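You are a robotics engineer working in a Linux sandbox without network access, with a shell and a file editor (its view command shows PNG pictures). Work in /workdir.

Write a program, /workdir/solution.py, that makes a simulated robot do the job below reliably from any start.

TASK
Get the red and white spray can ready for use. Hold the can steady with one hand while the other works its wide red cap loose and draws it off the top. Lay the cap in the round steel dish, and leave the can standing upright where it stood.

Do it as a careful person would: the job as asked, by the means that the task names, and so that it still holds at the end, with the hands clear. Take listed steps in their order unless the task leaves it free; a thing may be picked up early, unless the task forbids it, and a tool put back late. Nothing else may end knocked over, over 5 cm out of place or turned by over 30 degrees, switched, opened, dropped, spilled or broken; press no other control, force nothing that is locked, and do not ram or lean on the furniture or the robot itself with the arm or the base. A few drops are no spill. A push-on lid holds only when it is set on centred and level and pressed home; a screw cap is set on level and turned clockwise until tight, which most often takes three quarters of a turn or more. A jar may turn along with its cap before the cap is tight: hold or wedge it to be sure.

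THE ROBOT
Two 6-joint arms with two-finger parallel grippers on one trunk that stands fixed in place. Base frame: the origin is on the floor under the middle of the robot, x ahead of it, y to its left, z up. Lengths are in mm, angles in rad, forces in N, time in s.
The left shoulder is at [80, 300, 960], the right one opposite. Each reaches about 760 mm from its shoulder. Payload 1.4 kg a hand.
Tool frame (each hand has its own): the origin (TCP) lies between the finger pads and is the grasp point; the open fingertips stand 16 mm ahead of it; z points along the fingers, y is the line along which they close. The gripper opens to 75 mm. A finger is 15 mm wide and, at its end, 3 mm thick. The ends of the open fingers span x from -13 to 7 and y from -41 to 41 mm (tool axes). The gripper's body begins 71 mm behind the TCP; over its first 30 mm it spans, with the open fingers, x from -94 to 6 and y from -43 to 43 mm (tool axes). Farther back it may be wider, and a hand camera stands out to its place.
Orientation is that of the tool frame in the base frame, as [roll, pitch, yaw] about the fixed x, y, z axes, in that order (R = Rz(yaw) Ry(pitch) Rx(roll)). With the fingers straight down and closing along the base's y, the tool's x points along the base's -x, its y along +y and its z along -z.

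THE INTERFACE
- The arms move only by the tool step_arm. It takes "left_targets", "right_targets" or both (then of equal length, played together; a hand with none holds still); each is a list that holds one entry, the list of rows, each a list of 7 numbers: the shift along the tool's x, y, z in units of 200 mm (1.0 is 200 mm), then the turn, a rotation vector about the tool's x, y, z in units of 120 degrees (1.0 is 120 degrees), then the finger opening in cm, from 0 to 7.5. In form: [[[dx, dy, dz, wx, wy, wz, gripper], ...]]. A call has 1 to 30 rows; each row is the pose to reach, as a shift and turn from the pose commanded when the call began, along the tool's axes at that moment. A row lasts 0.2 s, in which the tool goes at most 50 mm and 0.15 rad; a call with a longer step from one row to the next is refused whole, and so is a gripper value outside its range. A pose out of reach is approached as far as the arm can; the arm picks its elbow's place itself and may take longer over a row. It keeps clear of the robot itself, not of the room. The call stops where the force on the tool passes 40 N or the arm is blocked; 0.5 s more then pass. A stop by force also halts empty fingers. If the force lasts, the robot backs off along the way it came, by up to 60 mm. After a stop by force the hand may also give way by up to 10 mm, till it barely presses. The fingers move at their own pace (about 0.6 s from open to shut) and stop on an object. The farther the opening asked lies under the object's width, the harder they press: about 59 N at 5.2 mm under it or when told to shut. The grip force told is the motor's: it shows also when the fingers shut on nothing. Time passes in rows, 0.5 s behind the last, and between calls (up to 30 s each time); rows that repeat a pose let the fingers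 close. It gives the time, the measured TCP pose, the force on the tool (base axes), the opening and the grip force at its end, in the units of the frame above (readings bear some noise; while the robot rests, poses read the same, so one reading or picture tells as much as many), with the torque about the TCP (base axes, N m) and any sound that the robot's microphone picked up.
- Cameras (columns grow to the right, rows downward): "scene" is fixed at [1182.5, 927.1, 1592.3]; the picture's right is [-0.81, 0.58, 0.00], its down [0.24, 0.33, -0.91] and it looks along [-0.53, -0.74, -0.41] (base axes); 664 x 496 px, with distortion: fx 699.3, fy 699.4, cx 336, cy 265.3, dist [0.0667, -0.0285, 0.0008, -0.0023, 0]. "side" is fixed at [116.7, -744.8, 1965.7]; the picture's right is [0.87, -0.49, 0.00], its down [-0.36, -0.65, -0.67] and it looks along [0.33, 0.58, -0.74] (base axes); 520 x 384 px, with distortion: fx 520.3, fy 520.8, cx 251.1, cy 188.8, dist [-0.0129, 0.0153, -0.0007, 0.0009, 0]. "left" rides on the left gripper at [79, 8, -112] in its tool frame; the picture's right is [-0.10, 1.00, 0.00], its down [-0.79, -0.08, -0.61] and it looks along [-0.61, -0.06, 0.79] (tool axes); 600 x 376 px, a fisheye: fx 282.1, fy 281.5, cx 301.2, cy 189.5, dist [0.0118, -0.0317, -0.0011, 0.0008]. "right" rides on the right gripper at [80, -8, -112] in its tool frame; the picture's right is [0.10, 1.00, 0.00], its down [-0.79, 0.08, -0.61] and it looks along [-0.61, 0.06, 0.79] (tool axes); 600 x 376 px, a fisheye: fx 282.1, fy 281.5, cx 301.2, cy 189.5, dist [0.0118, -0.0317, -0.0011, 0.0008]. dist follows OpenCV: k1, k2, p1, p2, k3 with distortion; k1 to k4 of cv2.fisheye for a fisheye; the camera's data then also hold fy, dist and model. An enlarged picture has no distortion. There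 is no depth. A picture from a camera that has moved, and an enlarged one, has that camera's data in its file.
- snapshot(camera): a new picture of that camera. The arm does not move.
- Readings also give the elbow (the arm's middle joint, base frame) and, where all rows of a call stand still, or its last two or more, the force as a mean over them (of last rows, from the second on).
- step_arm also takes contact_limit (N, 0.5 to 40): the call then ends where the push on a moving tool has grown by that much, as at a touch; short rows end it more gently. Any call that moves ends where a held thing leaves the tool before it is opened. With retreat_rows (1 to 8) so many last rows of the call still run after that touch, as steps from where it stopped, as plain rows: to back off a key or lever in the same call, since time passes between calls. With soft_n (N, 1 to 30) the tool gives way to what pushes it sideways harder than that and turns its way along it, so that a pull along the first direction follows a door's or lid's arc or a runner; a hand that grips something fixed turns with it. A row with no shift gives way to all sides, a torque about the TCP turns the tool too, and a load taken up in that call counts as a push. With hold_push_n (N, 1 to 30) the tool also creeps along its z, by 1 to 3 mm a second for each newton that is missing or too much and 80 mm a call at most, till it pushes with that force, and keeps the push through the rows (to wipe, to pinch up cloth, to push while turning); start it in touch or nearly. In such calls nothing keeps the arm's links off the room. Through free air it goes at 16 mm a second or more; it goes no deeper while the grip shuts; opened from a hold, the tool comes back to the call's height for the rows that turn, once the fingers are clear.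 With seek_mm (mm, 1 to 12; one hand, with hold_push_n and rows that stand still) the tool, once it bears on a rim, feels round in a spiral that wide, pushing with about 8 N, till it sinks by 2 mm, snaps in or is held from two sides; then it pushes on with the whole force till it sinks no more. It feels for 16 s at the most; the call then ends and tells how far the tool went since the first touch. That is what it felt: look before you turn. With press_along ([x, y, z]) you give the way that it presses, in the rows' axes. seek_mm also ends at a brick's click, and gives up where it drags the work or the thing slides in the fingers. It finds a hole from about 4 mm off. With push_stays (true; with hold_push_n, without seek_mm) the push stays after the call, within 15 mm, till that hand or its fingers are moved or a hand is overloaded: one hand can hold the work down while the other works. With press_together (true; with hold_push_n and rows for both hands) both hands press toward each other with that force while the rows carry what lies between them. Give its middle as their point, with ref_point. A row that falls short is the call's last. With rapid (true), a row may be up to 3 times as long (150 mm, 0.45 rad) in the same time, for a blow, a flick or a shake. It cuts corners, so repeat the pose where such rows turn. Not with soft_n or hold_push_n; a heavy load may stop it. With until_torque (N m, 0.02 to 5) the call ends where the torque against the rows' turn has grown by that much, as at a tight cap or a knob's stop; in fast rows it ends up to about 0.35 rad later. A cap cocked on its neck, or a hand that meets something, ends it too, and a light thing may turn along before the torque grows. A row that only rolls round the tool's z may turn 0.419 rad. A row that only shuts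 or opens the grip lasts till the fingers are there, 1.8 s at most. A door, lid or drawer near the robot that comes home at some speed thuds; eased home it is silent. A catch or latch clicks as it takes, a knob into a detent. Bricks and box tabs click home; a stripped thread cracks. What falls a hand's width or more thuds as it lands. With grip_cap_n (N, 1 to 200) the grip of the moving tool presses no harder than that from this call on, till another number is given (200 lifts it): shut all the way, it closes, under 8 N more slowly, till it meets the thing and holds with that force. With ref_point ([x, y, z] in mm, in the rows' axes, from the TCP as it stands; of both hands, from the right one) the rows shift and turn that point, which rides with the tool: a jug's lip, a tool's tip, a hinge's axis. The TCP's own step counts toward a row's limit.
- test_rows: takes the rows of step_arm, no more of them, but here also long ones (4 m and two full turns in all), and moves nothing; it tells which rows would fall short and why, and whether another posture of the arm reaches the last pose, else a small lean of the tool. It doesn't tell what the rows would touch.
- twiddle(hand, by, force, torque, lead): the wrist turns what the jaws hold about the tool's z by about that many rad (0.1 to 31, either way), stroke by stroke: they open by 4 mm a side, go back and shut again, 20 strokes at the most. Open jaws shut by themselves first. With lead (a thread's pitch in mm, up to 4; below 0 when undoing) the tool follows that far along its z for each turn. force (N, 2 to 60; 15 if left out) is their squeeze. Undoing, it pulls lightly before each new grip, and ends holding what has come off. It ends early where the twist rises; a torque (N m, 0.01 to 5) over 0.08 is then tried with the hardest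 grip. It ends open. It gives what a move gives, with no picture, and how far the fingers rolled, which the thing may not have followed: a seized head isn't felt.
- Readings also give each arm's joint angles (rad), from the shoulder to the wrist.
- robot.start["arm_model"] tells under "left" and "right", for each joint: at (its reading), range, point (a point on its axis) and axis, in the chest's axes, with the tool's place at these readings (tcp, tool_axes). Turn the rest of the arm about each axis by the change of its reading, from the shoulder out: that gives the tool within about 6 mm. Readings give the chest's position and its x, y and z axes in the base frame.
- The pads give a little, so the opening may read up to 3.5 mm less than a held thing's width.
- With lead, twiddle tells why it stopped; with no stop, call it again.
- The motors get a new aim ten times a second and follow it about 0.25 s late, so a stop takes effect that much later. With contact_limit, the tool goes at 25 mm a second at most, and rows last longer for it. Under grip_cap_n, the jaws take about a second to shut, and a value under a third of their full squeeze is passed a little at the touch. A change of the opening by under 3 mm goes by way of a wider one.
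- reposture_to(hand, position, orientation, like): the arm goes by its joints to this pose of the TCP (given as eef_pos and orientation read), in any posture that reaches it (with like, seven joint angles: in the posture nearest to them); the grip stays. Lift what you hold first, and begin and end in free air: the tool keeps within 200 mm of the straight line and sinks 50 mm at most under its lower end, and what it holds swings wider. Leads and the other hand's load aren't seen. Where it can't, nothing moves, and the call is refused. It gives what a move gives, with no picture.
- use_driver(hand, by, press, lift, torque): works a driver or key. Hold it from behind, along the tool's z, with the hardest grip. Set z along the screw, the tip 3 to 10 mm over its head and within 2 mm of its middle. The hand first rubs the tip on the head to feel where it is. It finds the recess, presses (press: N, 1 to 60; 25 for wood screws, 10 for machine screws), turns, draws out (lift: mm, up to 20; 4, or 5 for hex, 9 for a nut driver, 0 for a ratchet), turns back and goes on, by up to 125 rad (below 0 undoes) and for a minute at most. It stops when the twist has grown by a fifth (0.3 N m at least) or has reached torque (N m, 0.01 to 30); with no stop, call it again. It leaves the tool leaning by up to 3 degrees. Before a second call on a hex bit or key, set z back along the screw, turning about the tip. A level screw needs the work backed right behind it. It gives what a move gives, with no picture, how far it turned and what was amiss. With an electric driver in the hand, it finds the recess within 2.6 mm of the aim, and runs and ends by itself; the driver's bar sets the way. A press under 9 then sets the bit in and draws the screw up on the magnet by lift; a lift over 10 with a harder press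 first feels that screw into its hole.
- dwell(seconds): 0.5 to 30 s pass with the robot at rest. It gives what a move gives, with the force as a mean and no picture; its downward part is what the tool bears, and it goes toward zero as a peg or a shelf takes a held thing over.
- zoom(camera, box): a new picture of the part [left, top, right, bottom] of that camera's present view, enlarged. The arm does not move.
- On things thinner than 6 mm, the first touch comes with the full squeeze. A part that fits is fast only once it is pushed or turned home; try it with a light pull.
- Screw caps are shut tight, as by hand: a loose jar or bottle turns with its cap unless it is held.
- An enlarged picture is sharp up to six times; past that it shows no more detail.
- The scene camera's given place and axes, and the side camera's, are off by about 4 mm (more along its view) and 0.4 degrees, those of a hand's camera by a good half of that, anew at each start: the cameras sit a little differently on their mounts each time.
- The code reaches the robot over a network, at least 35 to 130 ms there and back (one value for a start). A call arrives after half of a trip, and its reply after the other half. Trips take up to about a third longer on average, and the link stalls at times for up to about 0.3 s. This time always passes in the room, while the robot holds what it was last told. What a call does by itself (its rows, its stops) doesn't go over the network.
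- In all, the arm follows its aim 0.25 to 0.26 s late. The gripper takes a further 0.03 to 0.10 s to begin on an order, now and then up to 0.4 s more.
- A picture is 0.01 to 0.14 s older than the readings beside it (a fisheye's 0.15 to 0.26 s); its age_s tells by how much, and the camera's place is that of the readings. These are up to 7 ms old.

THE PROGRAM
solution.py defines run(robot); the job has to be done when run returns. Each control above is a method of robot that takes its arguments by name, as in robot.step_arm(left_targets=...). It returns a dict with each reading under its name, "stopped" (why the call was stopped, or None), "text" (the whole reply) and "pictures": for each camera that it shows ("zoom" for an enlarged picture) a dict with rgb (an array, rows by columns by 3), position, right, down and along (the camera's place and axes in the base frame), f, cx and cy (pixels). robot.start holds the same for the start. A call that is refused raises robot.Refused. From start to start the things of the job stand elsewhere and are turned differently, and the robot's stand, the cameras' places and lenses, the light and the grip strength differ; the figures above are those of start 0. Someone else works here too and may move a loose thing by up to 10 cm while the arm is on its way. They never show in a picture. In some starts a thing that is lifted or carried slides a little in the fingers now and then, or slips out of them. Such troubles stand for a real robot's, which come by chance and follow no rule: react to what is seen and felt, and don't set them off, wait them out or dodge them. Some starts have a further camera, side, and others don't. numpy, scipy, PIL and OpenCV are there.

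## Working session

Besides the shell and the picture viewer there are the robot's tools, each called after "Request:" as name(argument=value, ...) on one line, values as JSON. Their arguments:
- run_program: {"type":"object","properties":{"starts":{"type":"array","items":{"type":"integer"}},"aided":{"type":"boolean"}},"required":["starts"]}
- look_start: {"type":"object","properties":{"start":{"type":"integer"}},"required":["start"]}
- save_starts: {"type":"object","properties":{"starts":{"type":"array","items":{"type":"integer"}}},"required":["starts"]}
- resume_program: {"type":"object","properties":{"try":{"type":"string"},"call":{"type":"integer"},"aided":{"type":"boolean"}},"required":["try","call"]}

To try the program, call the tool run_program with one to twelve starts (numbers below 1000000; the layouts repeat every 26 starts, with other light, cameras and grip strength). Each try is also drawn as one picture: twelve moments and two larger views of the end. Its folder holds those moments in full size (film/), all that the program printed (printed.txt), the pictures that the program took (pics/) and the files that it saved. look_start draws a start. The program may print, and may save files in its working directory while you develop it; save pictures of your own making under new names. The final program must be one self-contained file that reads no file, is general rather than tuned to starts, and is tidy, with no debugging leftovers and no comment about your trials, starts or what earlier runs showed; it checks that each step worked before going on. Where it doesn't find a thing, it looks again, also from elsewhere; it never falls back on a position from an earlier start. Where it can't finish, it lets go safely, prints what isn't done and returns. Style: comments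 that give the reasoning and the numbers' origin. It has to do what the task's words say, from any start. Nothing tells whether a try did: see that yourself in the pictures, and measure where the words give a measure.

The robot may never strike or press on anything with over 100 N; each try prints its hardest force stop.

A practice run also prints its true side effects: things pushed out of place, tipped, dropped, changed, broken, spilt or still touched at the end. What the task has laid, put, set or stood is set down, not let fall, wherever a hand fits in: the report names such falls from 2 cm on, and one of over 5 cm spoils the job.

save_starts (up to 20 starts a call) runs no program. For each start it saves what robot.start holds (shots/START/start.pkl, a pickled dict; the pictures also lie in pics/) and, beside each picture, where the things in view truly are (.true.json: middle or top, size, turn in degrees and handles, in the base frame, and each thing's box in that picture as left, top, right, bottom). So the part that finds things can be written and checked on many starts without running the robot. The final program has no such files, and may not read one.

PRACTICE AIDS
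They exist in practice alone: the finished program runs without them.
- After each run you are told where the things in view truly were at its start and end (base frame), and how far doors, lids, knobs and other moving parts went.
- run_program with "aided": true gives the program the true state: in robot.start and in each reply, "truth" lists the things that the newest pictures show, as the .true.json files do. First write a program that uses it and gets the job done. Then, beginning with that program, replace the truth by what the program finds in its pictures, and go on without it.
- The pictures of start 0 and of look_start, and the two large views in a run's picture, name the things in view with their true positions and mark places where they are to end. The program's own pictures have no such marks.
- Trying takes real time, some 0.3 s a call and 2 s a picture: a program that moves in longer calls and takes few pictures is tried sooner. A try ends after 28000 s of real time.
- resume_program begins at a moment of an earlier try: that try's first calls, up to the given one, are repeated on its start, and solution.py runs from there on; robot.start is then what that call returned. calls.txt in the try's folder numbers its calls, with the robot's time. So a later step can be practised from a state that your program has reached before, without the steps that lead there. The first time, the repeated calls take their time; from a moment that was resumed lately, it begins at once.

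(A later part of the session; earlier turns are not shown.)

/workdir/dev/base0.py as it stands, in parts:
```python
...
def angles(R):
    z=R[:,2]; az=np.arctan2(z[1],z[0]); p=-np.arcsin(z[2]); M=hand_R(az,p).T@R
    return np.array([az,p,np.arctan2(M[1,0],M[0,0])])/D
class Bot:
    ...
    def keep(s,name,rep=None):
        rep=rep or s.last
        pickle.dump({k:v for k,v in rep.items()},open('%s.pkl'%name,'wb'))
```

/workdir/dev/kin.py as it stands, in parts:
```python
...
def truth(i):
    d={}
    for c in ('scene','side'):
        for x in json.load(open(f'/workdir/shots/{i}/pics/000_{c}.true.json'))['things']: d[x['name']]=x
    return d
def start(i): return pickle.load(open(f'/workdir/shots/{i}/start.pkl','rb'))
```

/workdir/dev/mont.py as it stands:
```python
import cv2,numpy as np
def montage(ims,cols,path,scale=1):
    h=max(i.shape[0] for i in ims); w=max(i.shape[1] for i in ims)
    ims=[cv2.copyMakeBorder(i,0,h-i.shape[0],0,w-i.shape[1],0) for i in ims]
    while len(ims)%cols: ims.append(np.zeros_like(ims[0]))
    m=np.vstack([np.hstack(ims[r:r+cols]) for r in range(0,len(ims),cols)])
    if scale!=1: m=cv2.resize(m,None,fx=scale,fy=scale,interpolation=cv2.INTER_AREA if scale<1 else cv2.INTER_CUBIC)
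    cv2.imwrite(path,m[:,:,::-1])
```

View /workdir/pics/g.png

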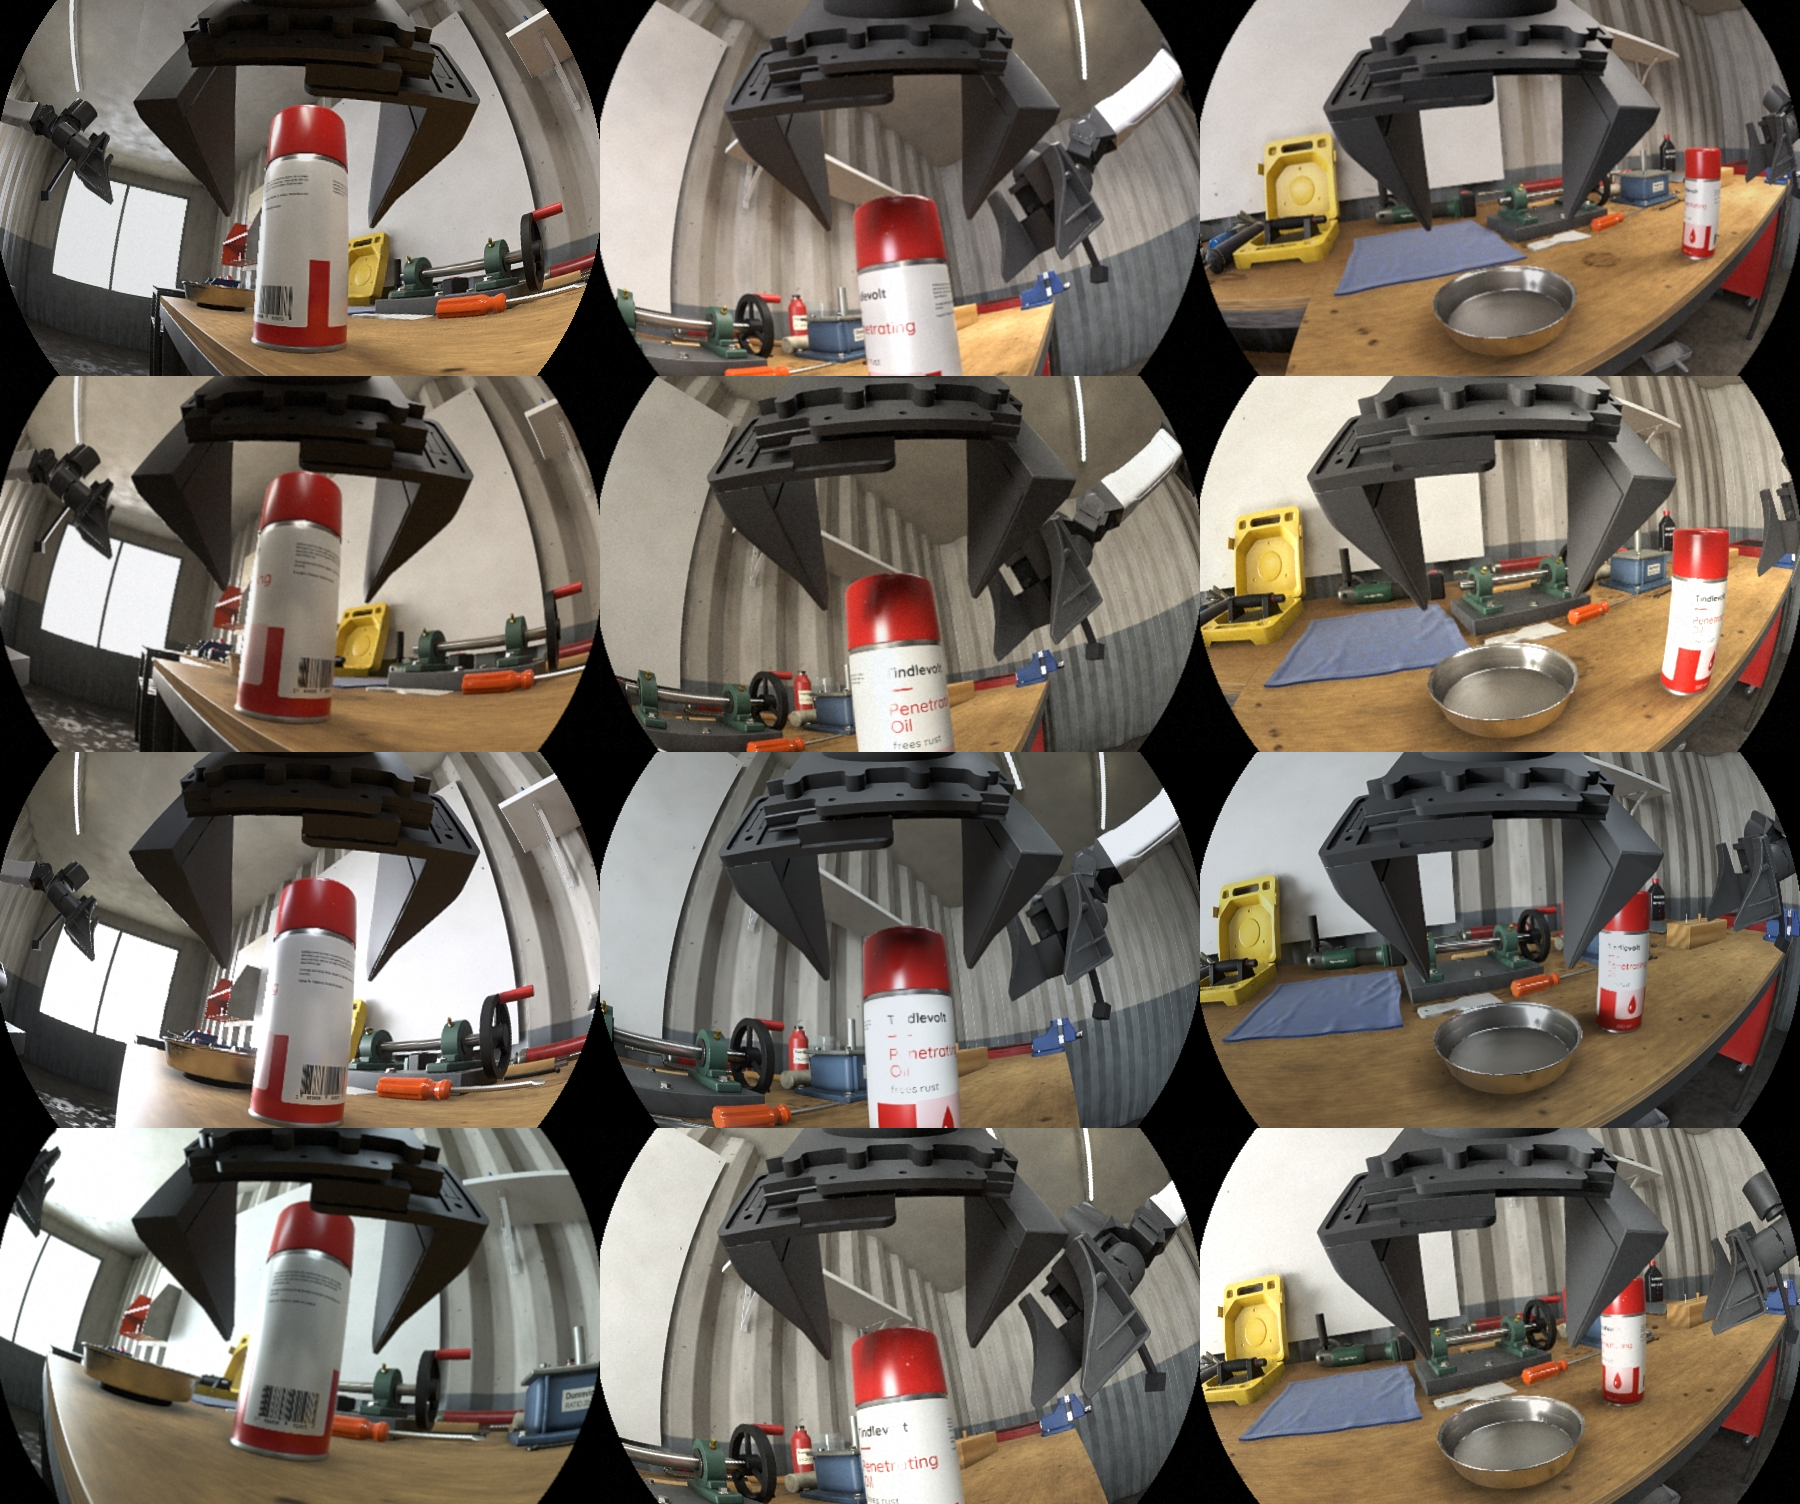

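```bash
cd /workdir/dev; python3 -c "
from mont import *; import pickle
def g(s,n,x0,y0,w,h,k):
    r=pickle.load(open(f'../runs/004_start{s}/{n}.pkl','rb')); im=r['pictures'][r['hand']]['rgb'][::-1,::-1]
    return cv2.resize(im[y0:y0+h,x0:x0+w],None,fx=k,fy=k,interpolation=cv2.INTER_CUBIC)
montage([g(0,'l1',230,170,150,120,4),g(14,'r1',150,260,150,116,4),g(36,'r1',70,190,150,120,4),g(0,'r1',230,90,150,120,4),g(0,'r1',230,256,150,120,4),g(36,'d0',230,256,150,120,4)],3,'../pics/g.png')"
```

```text
(no output)
```

View /workdir/pics/g.png

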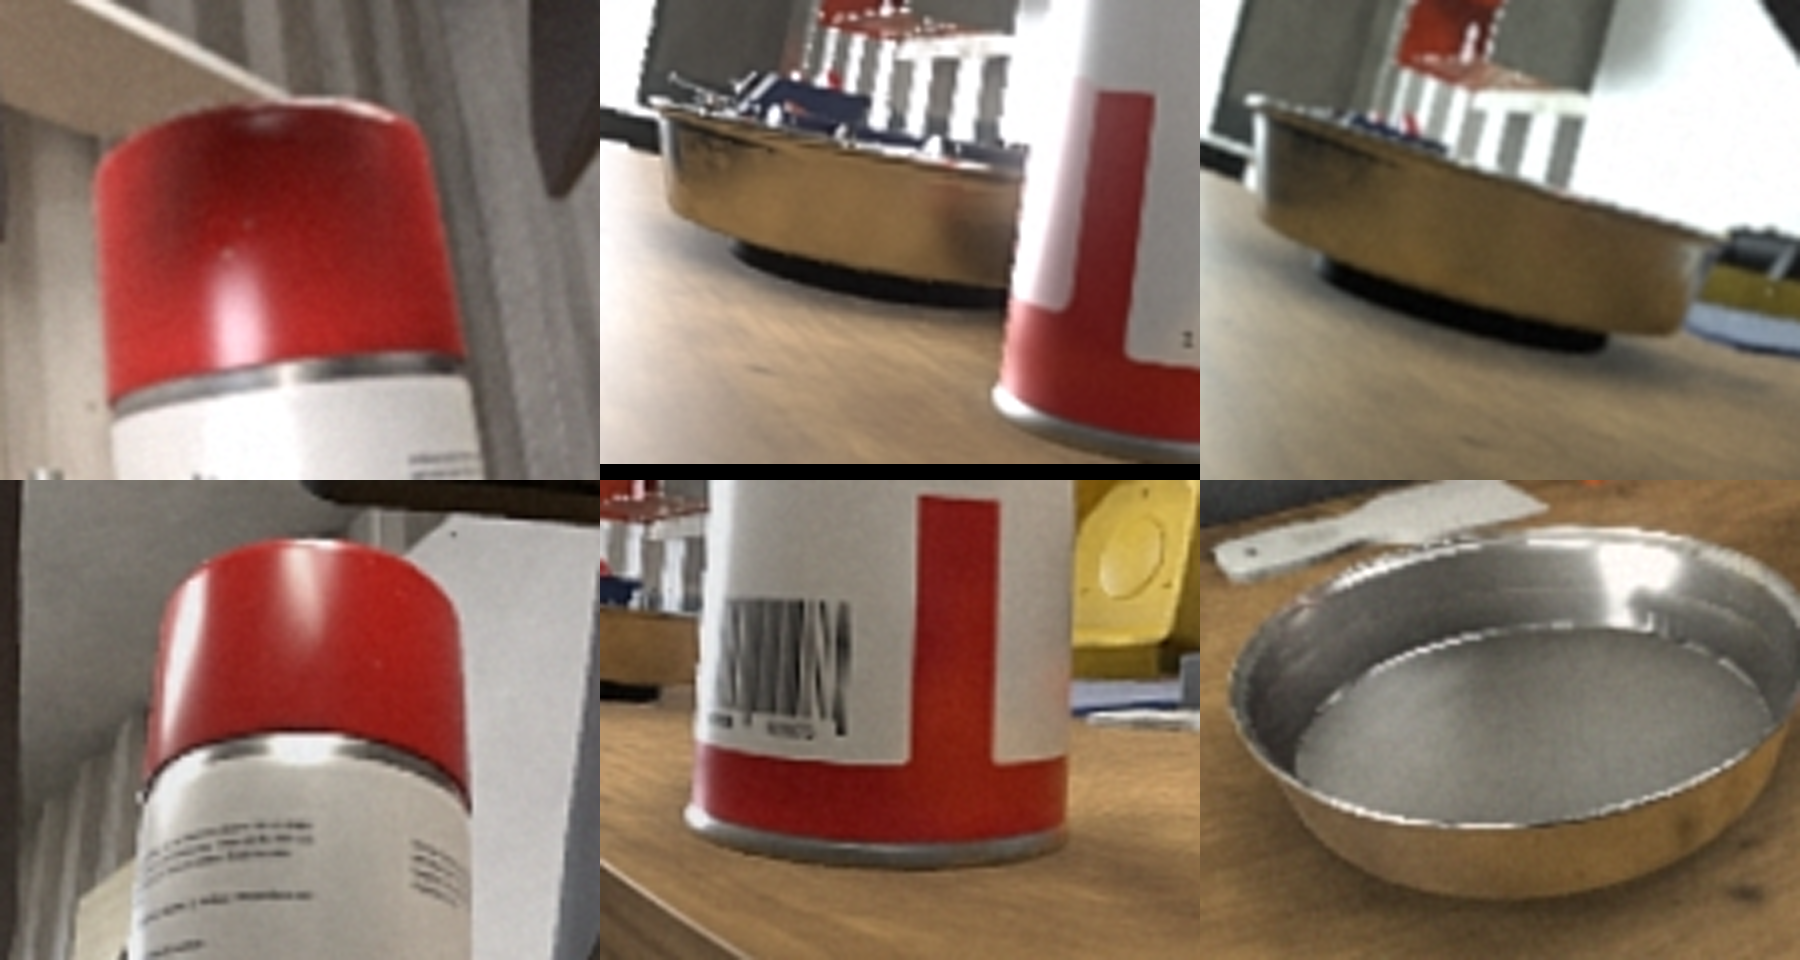

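```bash
cd /workdir/dev; cat > col.py <<'E'
import pickle, numpy as np, cv2
from kin import start, truth
from vis0 import *
np.set_printoptions(precision=2,suppress=True,linewidth=200)
rows=[]
for i in range(0,40):
    s=start(i); t=truth(i); c=np.array(t['lid']['centre']); d=np.array(t['steel parts dish']['centre'])
    for cam in ('scene','side'):
        C=Camera(s['pictures'][cam])
        g=np.array([[a,b,0] for a in (-12,0,12) for b in (-12,0,12)])
        f=lambda p: np.median(C.sample(C.rgb,p+g)[0],0)
        v=np.r_[f(c),f(c+[0,0,-70]),f(d+[0,0,15]),f(d+[110,0,-21])]
        rows.append(v)
rows=np.array(rows)
for k,n in enumerate(('cap','body','dish','wood')):
    r,g,b=rows[:,3*k:3*k+3].T
    for nm,v in (('R',r),('G/R',g/r),('B/R',b/r),('(G-B)/R',(g-b)/r)):
        print(n,nm,np.percentile(v,[0,5,25,50,75,95,100]))
E
cat > vis0.py <<'E'
import numpy as np, cv2
class Camera:
    def __init__(s,pic):
        s.rgb=np.asarray(pic['rgb'],np.float32); s.pos=np.array(pic['position'],float)
        u,_,vt=np.linalg.svd(np.array([pic['right'],pic['down'],pic['along']],float)); s.axes=u@vt
        s.f=np.array([pic['f'],pic.get('fy',pic['f'])]); s.c=np.array([pic['cx'],pic['cy']])
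        s.dist=pic.get('dist'); s.fisheye=pic.get('model')=='fisheye'
    def project(s,X):
        v=(X-s.pos)@s.axes.T; x,y,z=v[...,0],v[...,1],v[...,2]
        r=np.maximum(np.hypot(x,y),1e-9); th=np.arctan2(r,z)
        if s.fisheye:
            k=s.dist; t2=th*th; g=th*(1+t2*(k[0]+t2*(k[1]+t2*(k[2]+t2*k[3]))))/r
            a,b=x*g,y*g; ok=th<1.05
        else:
            ok=th<0.85; z=np.where(ok,z,1e9); a,b=x/z,y/z
            if s.dist is not None:
                k1,k2,p1,p2,k3=s.dist; r2=a*a+b*b; g=1+r2*(k1+r2*(k2+r2*k3))
                a,b=a*g+2*p1*a*b+p2*(r2+2*a*a),b*g+p1*(r2+2*b*b)+2*p2*a*b
        uv=np.stack([a,b],-1)*s.f+s.c-0.5
        h,w=s.rgb.shape[:2]
        return uv, ok&(uv[...,0]>=0)&(uv[...,0]<=w-1)&(uv[...,1]>=0)&(uv[...,1]<=h-1)
    def sample(s,img,X):
        uv,ok=s.project(X); m=uv.reshape(-1,uv.shape[-2],2).astype(np.float32)
        out=cv2.remap(img,m,None,cv2.INTER_LINEAR,borderMode=cv2.BORDER_REPLICATE)
        return out.reshape(uv.shape[:-1]+img.shape[2:]),ok
E
python3 col.py
```

```text
cap R [ 98.49 111.96 176.31 201.36 231.32 253.44 254.99]
cap G/R [0.19 0.21 0.23 0.26 0.3  0.47 0.68]
cap B/R [0.1  0.15 0.18 0.22 0.26 0.45 0.66]
cap (G-B)/R [0.   0.01 0.03 0.04 0.05 0.07 0.09]
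body R [100.57 123.35 158.21 191.74 227.78 250.82 254.74]
body G/R [0.21 0.4  0.86 0.92 0.97 1.   1.02]
body B/R [0.15 0.3  0.75 0.85 0.93 1.   1.01]
body (G-B)/R [-0.01  0.    0.04  0.07  0.1   0.18  0.2 ]
dish R [ 66.34  90.56 108.82 130.86 160.35 248.26 255.  ]
dish G/R [0.81 0.89 0.92 0.94 0.97 1.   1.02]
dish B/R [0.71 0.75 0.8  0.84 0.91 1.   1.02]
dish (G-B)/R [-0.01  0.    0.06  0.09  0.12  0.14  0.17]
wood R [ 59.98  79.99 132.32 154.21 170.46 187.66 219.27]
wood G/R [0.48 0.74 0.76 0.78 0.81 0.92 1.28]
wood B/R [0.35 0.45 0.49 0.55 0.6  0.81 1.84]
wood (G-B)/R [-0.56  0.08  0.2   0.24  0.27  0.29  0.31]
```

```bash
cd /workdir/dev; cat > vis1.py <<'E'
from vis0 import *
from scipy.spatial.transform import Rotation as Rot
UP=np.array([0,0,1.])
def unit(v): return v/np.linalg.norm(v,axis=-1,keepdims=True)
def maps(cam):
    r,g,b=np.moveaxis(cv2.GaussianBlur(cam.rgb,(0,0),0.7),-1,0)
    cam.red_excess=np.minimum(r-g,r-2*g+b)
    cam.red=np.clip((cam.red_excess/(r+15)-0.2)/0.3,0,1)
    mx=np.maximum(np.maximum(r,g),b); mn=np.minimum(np.minimum(r,g),b)
    cam.pale=np.clip((0.45-(mx-mn)/(mx+1))/0.15,0,1)*np.clip((mx-50)/40,0,1)
    cam.smooth=np.dstack([r,g,b])
    return cam
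def search_can(cam,feet):
    """feet: N x 3 candidates"""
    to=cam.pos-feet; to[:,2]=0; f=unit(to); s=np.cross(UP,f)
    def ring(deg,zs,r=33):
        a=np.radians(deg)
        P=np.array([[r*np.cos(t),r*np.sin(t),z] for t in a for z in zs])
        return feet[:,None]+P[None,:,0:1]*f[:,None]+P[None,:,1:2]*s[:,None]+P[None,:,2:3]*UP
    def mean(img,X,miss):
        v,ok=cam.sample(img,X); return np.where(ok,v,miss).mean(1)
    cap=mean(cam.red,ring([-55,-25,0,25,55],[135,152,169]),0)
    body=mean(cam.pale,ring([-50,-20,20,50],[122,108,90]),0.3)
    out=mean(cam.red,ring([-90,90],[135,152,169],41),0)
    top=mean(cam.red,np.concatenate([ring([-30,0,30],[184]),ring([150,180,210],[184])],1),0)
    return cap*body*(1-0.6*out)*(1-0.3*top)
# profile: (radius, height, normal r, normal z, red?)
def outline(cam,foot,axis,M):
    d=cam.pos-foot; zc=d@axis; f=d-zc*axis; rho=np.linalg.norm(f); f/=rho; s=np.cross(axis,f)
    X=[];N=[];K=[]
    def side(r,z,kind):
        c=r/rho
        for sg in (-1,1):
            n=c*f+sg*np.sqrt(1-c*c)*s; X.append(foot+r*n+z*axis); N.append(n); K.append(kind)
    def arc(r,z,degs,sign,kind):
        for a in np.radians(degs):
            n=np.cos(a)*f+np.sin(a)*s; p=foot+r*n+z*axis
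            m=unit(np.cross(p-cam.pos,np.cross(axis,n))); m*=np.sign(m@axis)*sign
            X.append(p);N.append(m);K.append(kind)
    for z in np.linspace(134,168,9): side(M['r0']+(M['r1']-M['r0'])*(z-130)/46,z,0)
    arc(M['r0'],M['z0'],np.linspace(-60,60,11),-1,1)
    if zc>176: arc(M['rt'],M['z1'],np.linspace(120,240,9),1,2)
    else: arc(M['rt'],M['z1'],np.linspace(-60,60,9),1,2)
    for z in np.linspace(18,120,18): side(M['rb'],z,3)
    for z in (6,9,12): side(M['rb'],z,4)
    arc(M['rb'],M['zb'],np.linspace(-60,60,9),-1,5)
    return np.array(X),np.array(N),np.array(K)
MODEL=dict(r0=32.8,r1=31.8,z0=130,rt=30.5,z1=175,rb=32.5,zb=3.5)
def edges(cam,X,N,K,reach):
    px=np.linalg.norm(X-cam.pos,axis=1).mean()/cam.f[0]
    dt=px/2; n=int(np.ceil(reach/dt))+2; t=np.arange(-n,n+1)*dt
    P=X[:,None]+N[:,None]*t[None,:,None]
    col,ok=cam.sample(cam.smooth,P); red,_=cam.sample(cam.red_excess,P)
    g_col=np.linalg.norm(col[:,4:]-col[:,:-4],axis=-1)
    g_red=red[:,:-4]-red[:,4:]
    g=np.where((K==3)[:,None],g_col,g_red); t=t[2:-2]
    w=g*np.exp(-0.5*(t/reach)**2)
    i=np.clip(w.argmax(1),1,len(t)-2); j=np.arange(len(X))
    a,b,c=g[j,i-1],g[j,i],g[j,i+1]
    off=t[i]+dt*np.clip(0.5*(a-c)/np.minimum(a-2*b+c,-1e-6),-1,1)
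    good=ok[:,n-4:n+5].all(1)&(b>8)&(b>=a)&(b>=c)
    return off,good,px
def fit_can(cam,foot,sig_pos,sig_tilt,M=MODEL,reaches=(9,7,5,4,3,2,2)):
    foot0=foot=np.array(foot,float); tilt=np.zeros(2)
    for reach in reaches:
        axis=unit(np.r_[tilt,1]); X,N,K=outline(cam,foot,axis,M)
        px=np.linalg.norm(X-cam.pos,axis=1).mean()/cam.f[0]
        off,good,px=edges(cam,X,N,K,max(reach,2*px))
        h=(X-foot)@axis
        J=np.c_[N,N[:,:2]*h[:,None]-N[:,2:3]*(X-foot)[:,:2]]
        A0=np.diag(1/np.r_[sig_pos,sig_tilt,sig_tilt]**2); x0=np.r_[foot0-foot,-tilt]
        x=np.zeros(5); sig=max(0.6*px,0.4)
        for sc in (max(reach/2,sig),max(reach/4,sig),sig,sig):
            w=good*np.where(K==3,0.5,1)/(1+((off-J@x)/sc)**2)**2/sig**2
            A=J.T@(J*w[:,None])+A0; x=np.linalg.solve(A,J.T@(w*off)+A0@x0)
        foot=foot+x[:3]; tilt=tilt+x[3:]
    res=off-J@x; inl=good&(abs(res)<2*sig)
    return dict(foot=foot,axis=unit(np.r_[tilt,1]),X=X+N*(J@x)[:,None],N=N,K=K,res=res,inl=inl,good=good,cov=np.linalg.inv(A))
def draw(cam,fit,k=2,flip=False):
    im=cv2.resize(cam.rgb.astype(np.uint8),None,fx=k,fy=k,interpolation=cv2.INTER_CUBIC)
    uv,ok=cam.project(fit['X'])
    for (u,v),i in zip((uv+0.5)*k-0.5,fit['inl']): cv2.circle(im,(int(round(u)),int(round(v))),1,(0,255,0) if i else (0,0,255),-1)
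    lo=np.maximum(((uv.min(0)-12)*k).astype(int),0); hi=((uv.max(0)+12)*k).astype(int)
    im=im[lo[1]:hi[1],lo[0]:hi[0]]
    return im[::-1,::-1].copy() if flip else im
def grid(c,half,step):
    return np.stack(np.meshgrid(*[c[i]+np.arange(-half[i],half[i]+1e-6,step) for i in range(3)],indexing='ij'),-1).reshape(-1,3)
E
cat > t1.py <<'E'
from vis1 import *; from mont import *; import pickle,time
from base0 import angles
np.set_printoptions(precision=1,suppress=True,linewidth=200)
ims=[]; RES={}
for s in [0, 2, 5, 7, 13, 14, 16, 18, 19, 21, 36, 27]:
    line='%2d'%s
    for n in ('r0','r1','l0','l1'):
        r=pickle.load(open(f'../runs/004_start{s}/{n}.pkl','rb')); h=r['hand']; cam=maps(Camera(r['pictures'][h]))
        true=r['can']-[0,0,153]
        G=grid(true,(40,40,30),5); sc=search_can(cam,G); 
        f=fit_can(cam,G[sc.argmax()],np.array([20,20,20.]),0.06)
        # error of the TCP: true minus read, in level hand axes (fwd,left,up); tilt
        p=np.array(r[h+'_eef_pos']); R=Rot.from_euler('xyz',r[h+'_orientation']).as_matrix()
        Q=Rot.align_vectors([UP],[f['axis']])[0].as_matrix()
        z=R[:,2].copy(); z[2]=0; z=unit(z); B=np.c_[z,np.cross(UP,z),UP]
        e=B.T@(true+Q@(p-f['foot'])-p); da=angles(Q@R)-angles(R)
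        line+=' |%s %.2f e %5.1f %5.1f %5.1f dp %4.1f dr %4.1f %2d'%(n,sc.max(),*e,da[1],da[2],f['inl'].sum())
        for k in range(6):
            m=(f['K']==k)&f['inl']
            if m.sum()>2: RES.setdefault((n,k),[]).append(f['res'][m].mean())
        if n in('r1','l1') : ims.append(draw(cam,f,2,True))
    print(line)
for k in sorted(RES): print(k,'%.2f %.2f'%(np.mean(RES[k]),np.std(RES[k])),len(RES[k]),end='; ')
montage(ims[:14],7,'../pics/g.png')
E
python3 t1.py
```

```text
 0 |r0 0.85 e  -8.0   2.5  -5.5 dp -0.3 dr  3.6 56 |r1 0.81 e -24.9  -0.0 -17.8 dp  2.2 dr  0.1 29 |l0 0.99 e  -9.0   2.2  -6.5 dp  0.8 dr  0.9 48 |l1 0.85 e  -7.2   4.6  -7.7 dp  1.1 dr  1.0 52
 2 |r0 0.83 e  -4.5  -9.2 -12.8 dp  0.9 dr  0.4 54 |r1 0.74 e  -1.1  -8.0 -11.5 dp  2.3 dr  0.2 65 |l0 0.97 e  -2.1   0.5  -4.4 dp  0.6 dr -0.3 49 |l1 0.85 e  -0.3   1.5  -3.9 dp  1.2 dr -0.1 54
 5 |r0 0.75 e -28.9   3.8   3.1 dp -0.0 dr -1.6 36 |r1 0.78 e  -4.7   3.1   2.8 dp -0.9 dr -1.6 70 |l0 0.91 e  -8.5  -0.2  -1.3 dp  0.0 dr -1.7 34 |l1 0.84 e  -6.1  -0.1  -2.3 dp  0.6 dr -2.0 42
 7 |r0 0.70 e -29.2   8.9  17.2 dp  2.8 dr -4.6 41 |r1 0.71 e -14.4   6.0   6.1 dp  1.2 dr -3.4 31 |l0 0.96 e  -9.3  -4.9   8.8 dp -0.9 dr  1.8 33 |l1 0.83 e  -6.9  -5.4   6.0 dp -1.4 dr  1.7 38
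13 |r0 0.85 e -21.0   0.4  -8.7 dp -0.5 dr -0.6 45 |r1 0.75 e  -0.9  -0.7  -4.4 dp  0.9 dr -0.5 73 |l0 0.99 e   6.5  14.4  -6.9 dp  2.3 dr -0.1 47 |l1 0.85 e   7.1  10.3  -7.8 dp  2.3 dr -0.1 58
14 |r0 0.76 e -41.4   1.1   8.8 dp  0.7 dr -1.0 33 |r1 0.78 e -10.3   4.9   7.9 dp -1.5 dr -1.0 67 |l0 0.85 e -10.9   0.0 -22.6 dp  3.2 dr -3.1 46 |l1 0.84 e  -9.0   6.8 -23.6 dp  4.0 dr -2.8 55
16 |r0 0.80 e -16.1  -6.4 -11.9 dp  4.9 dr  5.3 31 |r1 0.63 e  -5.6  -6.9 -20.0 dp  2.1 dr  8.0 31 |l0 0.96 e   2.3   1.2  -0.6 dp  0.9 dr -4.2 51 |l1 0.85 e   2.0   1.7  -2.5 dp  0.5 dr -4.3 52
18 |r0 0.75 e -25.5 -16.3 -24.8 dp  1.3 dr  0.0 12 |r1 0.60 e  -0.9 -17.4 -21.0 dp  2.5 dr  3.6 23 |l0 0.75 e  -2.6  -2.3   4.6 dp  0.8 dr  3.7 34 |l1 0.74 e   1.0  -2.9   0.4 dp -0.0 dr  3.8 47
19 |r0 0.84 e -27.0  -9.5  -6.9 dp  3.8 dr  1.6 34 |r1 0.75 e -21.7 -10.8 -23.8 dp  0.5 dr -0.3 23 |l0 0.95 e  -1.2   7.3  -5.0 dp  0.9 dr -0.7 52 |l1 0.85 e   0.5   4.9  -4.6 dp  0.7 dr -0.7 50
21 |r0 0.85 e  -1.7  -2.0 -11.6 dp -0.6 dr  2.3 55 |r1 0.77 e   1.0  -5.1  -9.9 dp  1.8 dr  2.0 69 |l0 1.00 e  -2.9  -8.4  10.7 dp -1.4 dr  1.8 47 |l1 0.80 e  -3.4  -7.0  13.4 dp -1.8 dr  1.8 43
36 |r0 0.68 e   6.2  -5.6 -25.0 dp  3.4 dr -2.9 59 |r1 0.68 e   8.8  -5.0 -23.7 dp  4.7 dr -3.5 64 |l0 1.00 e  -4.6   2.0  -2.7 dp  0.3 dr  1.6 49 |l1 0.85 e  -3.3   1.9  -3.3 dp  0.6 dr  1.7 46
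27 |r0 0.85 e  -6.6   0.3 -10.8 dp  1.3 dr  1.1 62 |r1 0.80 e  -6.1  -2.6 -10.9 dp  2.8 dr  0.3 61 |l0 1.00 e  -4.5  -3.8  10.9 dp -1.7 dr  1.0 37 |l1 0.85 e  -3.9  -6.0  10.3 dp -2.2 dr  0.9 39
('l0', 0) -0.08 0.05 12; ('l0', 1) 0.05 0.03 12; ('l0', 2) 0.16 0.13 12; ('l0', 3) 0.05 0.08 12; ('l1', 0) 0.01 0.07 12; ('l1', 1) 0.01 0.03 12; ('l1', 2) -0.05 0.05 12; ('l1', 3) 0.05 0.10 12; ('r0', 0) 0.02 0.16 12; ('r0', 1) 0.02 0.06 11; ('r0', 2) 0.06 0.30 8; ('r0', 3) 0.01 0.17 12; ('r0', 4) -0.10 0.13 4; ('r0', 5) -0.05 0.06 5; ('r1', 0) 0.05 0.13 12; ('r1', 1) 0.02 0.09 10; ('r1', 2) 0.01 0.09 11; ('r1', 3) 0.05 0.13 12; ('r1', 4) -0.12 0.11 8; ('r1', 5) -0.04 0.05 8; 
```

View /workdir/pics/g.png

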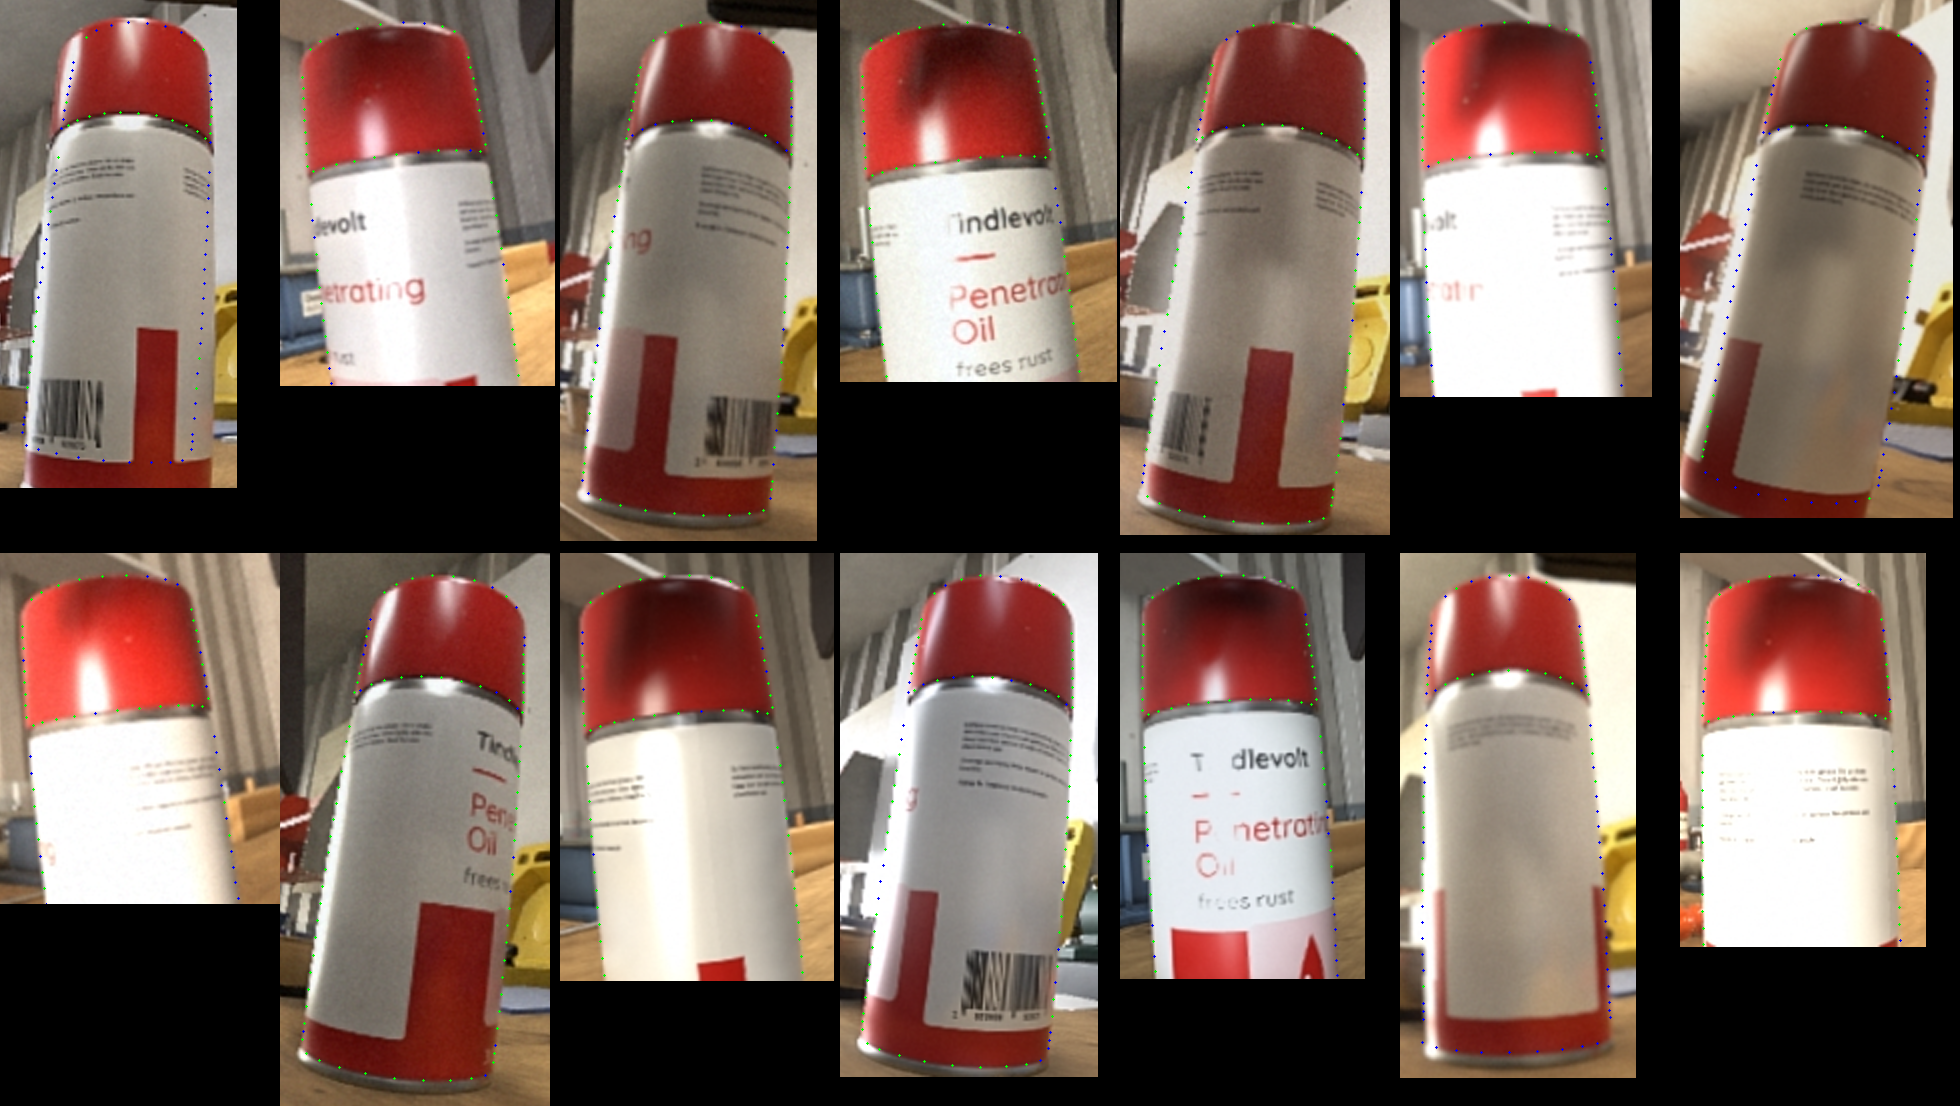

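```bash
cd /workdir/dev; cat > vis2.py <<'E'
from vis1 import *
from scipy.ndimage import gaussian_filter1d, maximum_filter1d
def profiles(cam,X,N,K,reach):
    px=np.linalg.norm(X-cam.pos,axis=1).mean()/cam.f[0]
    dt=max(px/2,0.25); n=int(np.ceil(reach/dt))+2; t=np.arange(-n,n+1)*dt
    P=X[:,None]+N[:,None]*t[None,:,None]
    col,ok=cam.sample(cam.smooth,P); red,_=cam.sample(cam.red_excess,P)
    beyond,_=cam.sample(cam.red,P+N[:,None]*(3*px+1))
    level=col.max(-1)+30
    g_col=np.linalg.norm(col[:,4:]-col[:,:-4],axis=-1)/level[:,2:-2]/0.25
    g_red=np.maximum(red[:,:-4]-red[:,4:],0)/level[:,2:-2]/0.15*(1-0.8*beyond[:,2:-2])
    g=np.where((K==3)[:,None],g_col,g_red)*ok[:,2:-2]
    return t[2:-2],g,ok[:,2:-2],px
def best_shift(t,g,wt,J,x0,sig,px,rng):
    dt=t[1]-t[0]; rows=np.arange(len(g))
    peak=np.tanh(g)*(g>=maximum_filter1d(g,5,axis=1))
    def table(blur):
        d=(t[:,None]-t[None,:])/blur
        from scipy.ndimage import grey_dilation
        k=int(np.ceil(2*blur/dt)); out=np.zeros_like(peak)
        for s in range(-k,k+1): out=np.maximum(out,np.roll(peak,s,1)*np.exp(-0.5*(s*dt/blur)**2))
        return out*wt[:,None]
    def score(T,x):
        i=np.clip(np.rint((x@J.T-t[0])/dt).astype(int),0,len(t)-1)
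        return T[rows,i].sum(1)-0.5*(((x-x0)/sig)**2).sum(1)
    # sample in a metric in which one unit moves the outline by about 1 mm
    C=np.linalg.inv(J.T@J/len(J)+np.diag((3/sig)**2)); L=np.linalg.cholesky(C)
    span=t[-1]/5
    x=rng.normal(size=(6000,J.shape[1]))@L.T*span; x[0]=0
    for blur in np.geomspace(max(span*0.8,px),max(0.7*px,0.4),6):
        s=score(table(blur),x); keep=x[np.argsort(-s)[:60]]
        x=np.concatenate([keep,np.repeat(keep,40,0)+rng.normal(size=(2400,J.shape[1]))@L.T*blur*0.5])
    return keep[0]
def fit_can2(cam,foot,sig_pos,sig_tilt,M=MODEL,reaches=(20,10,5,3)):
    rng=np.random.default_rng(0)
    foot0=foot=np.array(foot,float); tilt=np.zeros(2); sig=np.r_[sig_pos,sig_tilt,sig_tilt]
    for reach in reaches:
        axis=unit(np.r_[tilt,1]); X,N,K=outline(cam,foot,axis,M)
        t,g,ok,px=profiles(cam,X,N,K,reach)
        J=np.c_[N,N[:,:2]*((X-foot)@axis)[:,None]-N[:,2:3]*(X-foot)[:,:2]]
        x0=np.r_[foot0-foot,-tilt]; wt=np.where(K==3,0.6,1)
        x=best_shift(t,g,wt,J,x0,sig,px,rng)
        if reach==reaches[-1]:
            s=max(0.6*px,0.4)
            for _ in range(3):
                near=g*np.exp(-0.5*((t[None]-(J@x)[:,None])/(3*s))**2)*(g>=maximum_filter1d(g,3,axis=1))
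                i=np.clip(near.argmax(1),1,len(t)-2); j=np.arange(len(X)); a,b,c=g[j,i-1],g[j,i],g[j,i+1]
                off=t[i]+(t[1]-t[0])*np.clip(0.5*(a-c)/np.minimum(a-2*b+c,-1e-6),-1,1)
                good=b>0.25
                w=good*wt*np.tanh(b)/(1+((off-J@x)/(1.5*s))**2)**2/s**2
                A=J.T@(J*w[:,None])+np.diag(sig**-2.); x=np.linalg.solve(A,J.T@(w*off)+x0/sig**2)
        foot=foot+x[:3]; tilt=tilt+x[3:]
    res=off-J@x; inl=good&(abs(res)<2*s); seen=ok[:,len(t)//2]
    return dict(foot=foot,axis=unit(np.r_[tilt,1]),X=X+N*(J@x)[:,None],N=N,K=K,res=res,inl=inl,good=good,cov=np.linalg.inv(A),q=inl.sum()/max(seen.sum(),1))
E
sed -i 's/from vis1/from vis2/; s/fit_can(/fit_can2(/; s/%2d'"'"'%(n,sc.max(),\*e,da\[1\],da\[2\],f\[.inl.\].sum())/%.2f'"'"'%(n,sc.max(),*e,da[1],da[2],f["q"])/' t1.py; sed -i 's/if n in(.r1.,.l1.) /if n in("r1",) /; s/ims\[:14\],7/ims[:12],6/; s/draw(cam,f,2,True)/draw(cam,f,1.6,True)/' t1.py; time python3 t1.py
```

```text
 0 |r0 0.85 e -26.4   3.8  -4.4 dp  1.1 dr  3.8 0.74 |r1 0.81 e  -5.9   1.4  -9.0 dp  0.8 dr  3.5 0.98 |l0 0.99 e  -8.1   2.1  -6.7 dp  0.7 dr  0.7 0.95 |l1 0.85 e  -6.0   4.7  -7.2 dp  1.3 dr  0.9 0.90
 2 |r0 0.83 e  -5.4  -9.6 -15.1 dp  0.0 dr  0.6 0.79 |r1 0.74 e  -1.1  -8.2 -11.8 dp  2.0 dr  0.2 0.91 |l0 0.97 e  -0.8   0.2  -4.2 dp  0.7 dr -0.3 0.98 |l1 0.85 e   0.4   1.2  -3.5 dp  1.5 dr -0.0 0.90
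 5 |r0 0.75 e -34.1   3.5   1.4 dp -0.4 dr -1.1 0.61 |r1 0.78 e  -4.7   2.9   2.3 dp -1.3 dr -1.5 0.90 |l0 0.91 e  -6.9  -0.6  -4.7 dp -1.4 dr -1.6 0.91 |l1 0.84 e  -4.9  -0.2  -2.1 dp  0.4 dr -1.9 0.92
 7 |r0 0.70 e -34.9   8.8  13.6 dp  1.5 dr -4.5 0.70 |r1 0.71 e -21.0   7.1   3.7 dp  2.1 dr -4.8 0.67 |l0 0.96 e  -8.1  -5.0   6.5 dp -1.9 dr  1.8 0.87 |l1 0.83 e  -7.0  -6.0   7.9 dp  0.7 dr  1.5 0.91
13 |r0 0.85 e  -4.2  -1.3  -6.9 dp -0.7 dr -0.4 0.83 |r1 0.75 e  -0.8  -1.0  -4.2 dp  1.1 dr -0.4 0.96 |l0 0.99 e   7.0  14.3  -7.5 dp  2.1 dr -0.2 1.00 |l1 0.85 e   8.4  10.1  -7.3 dp  2.7 dr -0.0 0.98
14 |r0 0.76 e -43.7   0.9   3.4 dp -1.1 dr -1.2 0.62 |r1 0.78 e -10.4   4.6   7.7 dp -1.6 dr -1.1 0.88 |l0 0.85 e -10.1   0.2 -17.8 dp  5.2 dr -3.6 0.96 |l1 0.84 e  -8.5   6.7 -23.4 dp  3.9 dr -3.0 0.93
16 |r0 0.80 e  -8.1  -8.3 -20.6 dp  0.7 dr  8.6 0.72 |r1 0.63 e  -5.0  -7.2 -18.9 dp  2.7 dr  8.3 0.88 |l0 0.96 e   2.8   1.1  -1.4 dp  0.5 dr -4.2 1.00 |l1 0.85 e   2.5   1.6  -2.0 dp  0.9 dr -4.3 0.92
18 |r0 0.75 e  -5.7 -11.7 -21.0 dp  1.3 dr 10.1 0.75 |r1 0.60 e  -1.9  -9.1 -21.2 dp  3.3 dr  9.7 0.90 |l0 0.75 e  -1.0  -2.5   0.7 dp -0.9 dr  3.7 0.86 |l1 0.74 e   1.6  -3.2   1.0 dp  0.5 dr  3.9 0.85
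19 |r0 0.84 e  -9.0  -7.2 -16.1 dp -0.8 dr  2.6 0.72 |r1 0.75 e  -4.9  -8.3 -12.8 dp  1.1 dr  3.7 0.85 |l0 0.95 e  -1.3   7.2  -5.2 dp  0.9 dr -0.7 0.98 |l1 0.85 e   1.0   4.9  -4.4 dp  0.7 dr -0.8 1.00
21 |r0 0.85 e  -1.7  -2.4 -11.5 dp -0.6 dr  2.6 0.83 |r1 0.77 e   1.2  -5.5 -10.0 dp  1.6 dr  2.0 0.89 |l0 1.00 e  -2.4  -8.7   8.7 dp -2.2 dr  1.8 1.00 |l1 0.80 e  -2.7  -7.0  13.7 dp -1.4 dr  1.7 1.00
36 |r0 0.68 e   5.0  -6.0 -27.2 dp  2.5 dr -3.0 0.90 |r1 0.68 e   9.2  -5.2 -24.5 dp  4.0 dr -3.5 0.82 |l0 1.00 e  -3.6   1.9  -2.8 dp  0.3 dr  1.4 1.00 |l1 0.85 e  -3.2   1.7  -3.2 dp  0.6 dr  1.6 0.95
27 |r0 0.85 e  -7.3   0.1 -11.3 dp  1.0 dr  0.9 0.93 |r1 0.80 e  -5.5  -2.7 -12.1 dp  2.0 dr  0.3 0.88 |l0 1.00 e  -5.6  -3.4   7.8 dp -3.1 dr  0.9 0.85 |l1 0.85 e  -3.7  -5.8  10.1 dp -2.5 dr  0.8 0.93
('l0', 0) -0.15 0.07 12; ('l0', 1) 0.14 0.06 12; ('l0', 2) 0.25 0.12 12; ('l0', 3) 0.04 0.07 12; ('l1', 0) -0.01 0.08 12; ('l1', 1) 0.02 0.03 12; ('l1', 2) -0.03 0.09 12; ('l1', 3) 0.05 0.13 12; ('r0', 0) -0.10 0.13 12; ('r0', 1) -0.05 0.14 12; ('r0', 2) -0.02 0.10 9; ('r0', 3) 0.22 0.14 12; ('r0', 4) -0.48 0.23 9; ('r0', 5) -0.03 0.07 8; ('r1', 0) 0.01 0.15 12; ('r1', 1) 0.00 0.09 12; ('r1', 2) 0.00 0.08 12; ('r1', 3) 0.07 0.12 12; ('r1', 4) -0.25 0.19 12; ('r1', 5) -0.03 0.08 11; 
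real	0m7.856s
user	0m14.356s
sys	0m0.173s
```

```bash
cd /workdir/dev; sed -i 's/if n in("r1",) /if (n,s) in[("r1",7),("r0",0),("r0",5),("r0",7),("r0",14),("r0",16),("r0",19)] /; s/ims\[:12\],6/ims,7/; s/draw(cam,f,1.6,True)/draw(cam,f,2,True)/' t1.py; python3 t1.py >/dev/null
```

```text
(no output)
```

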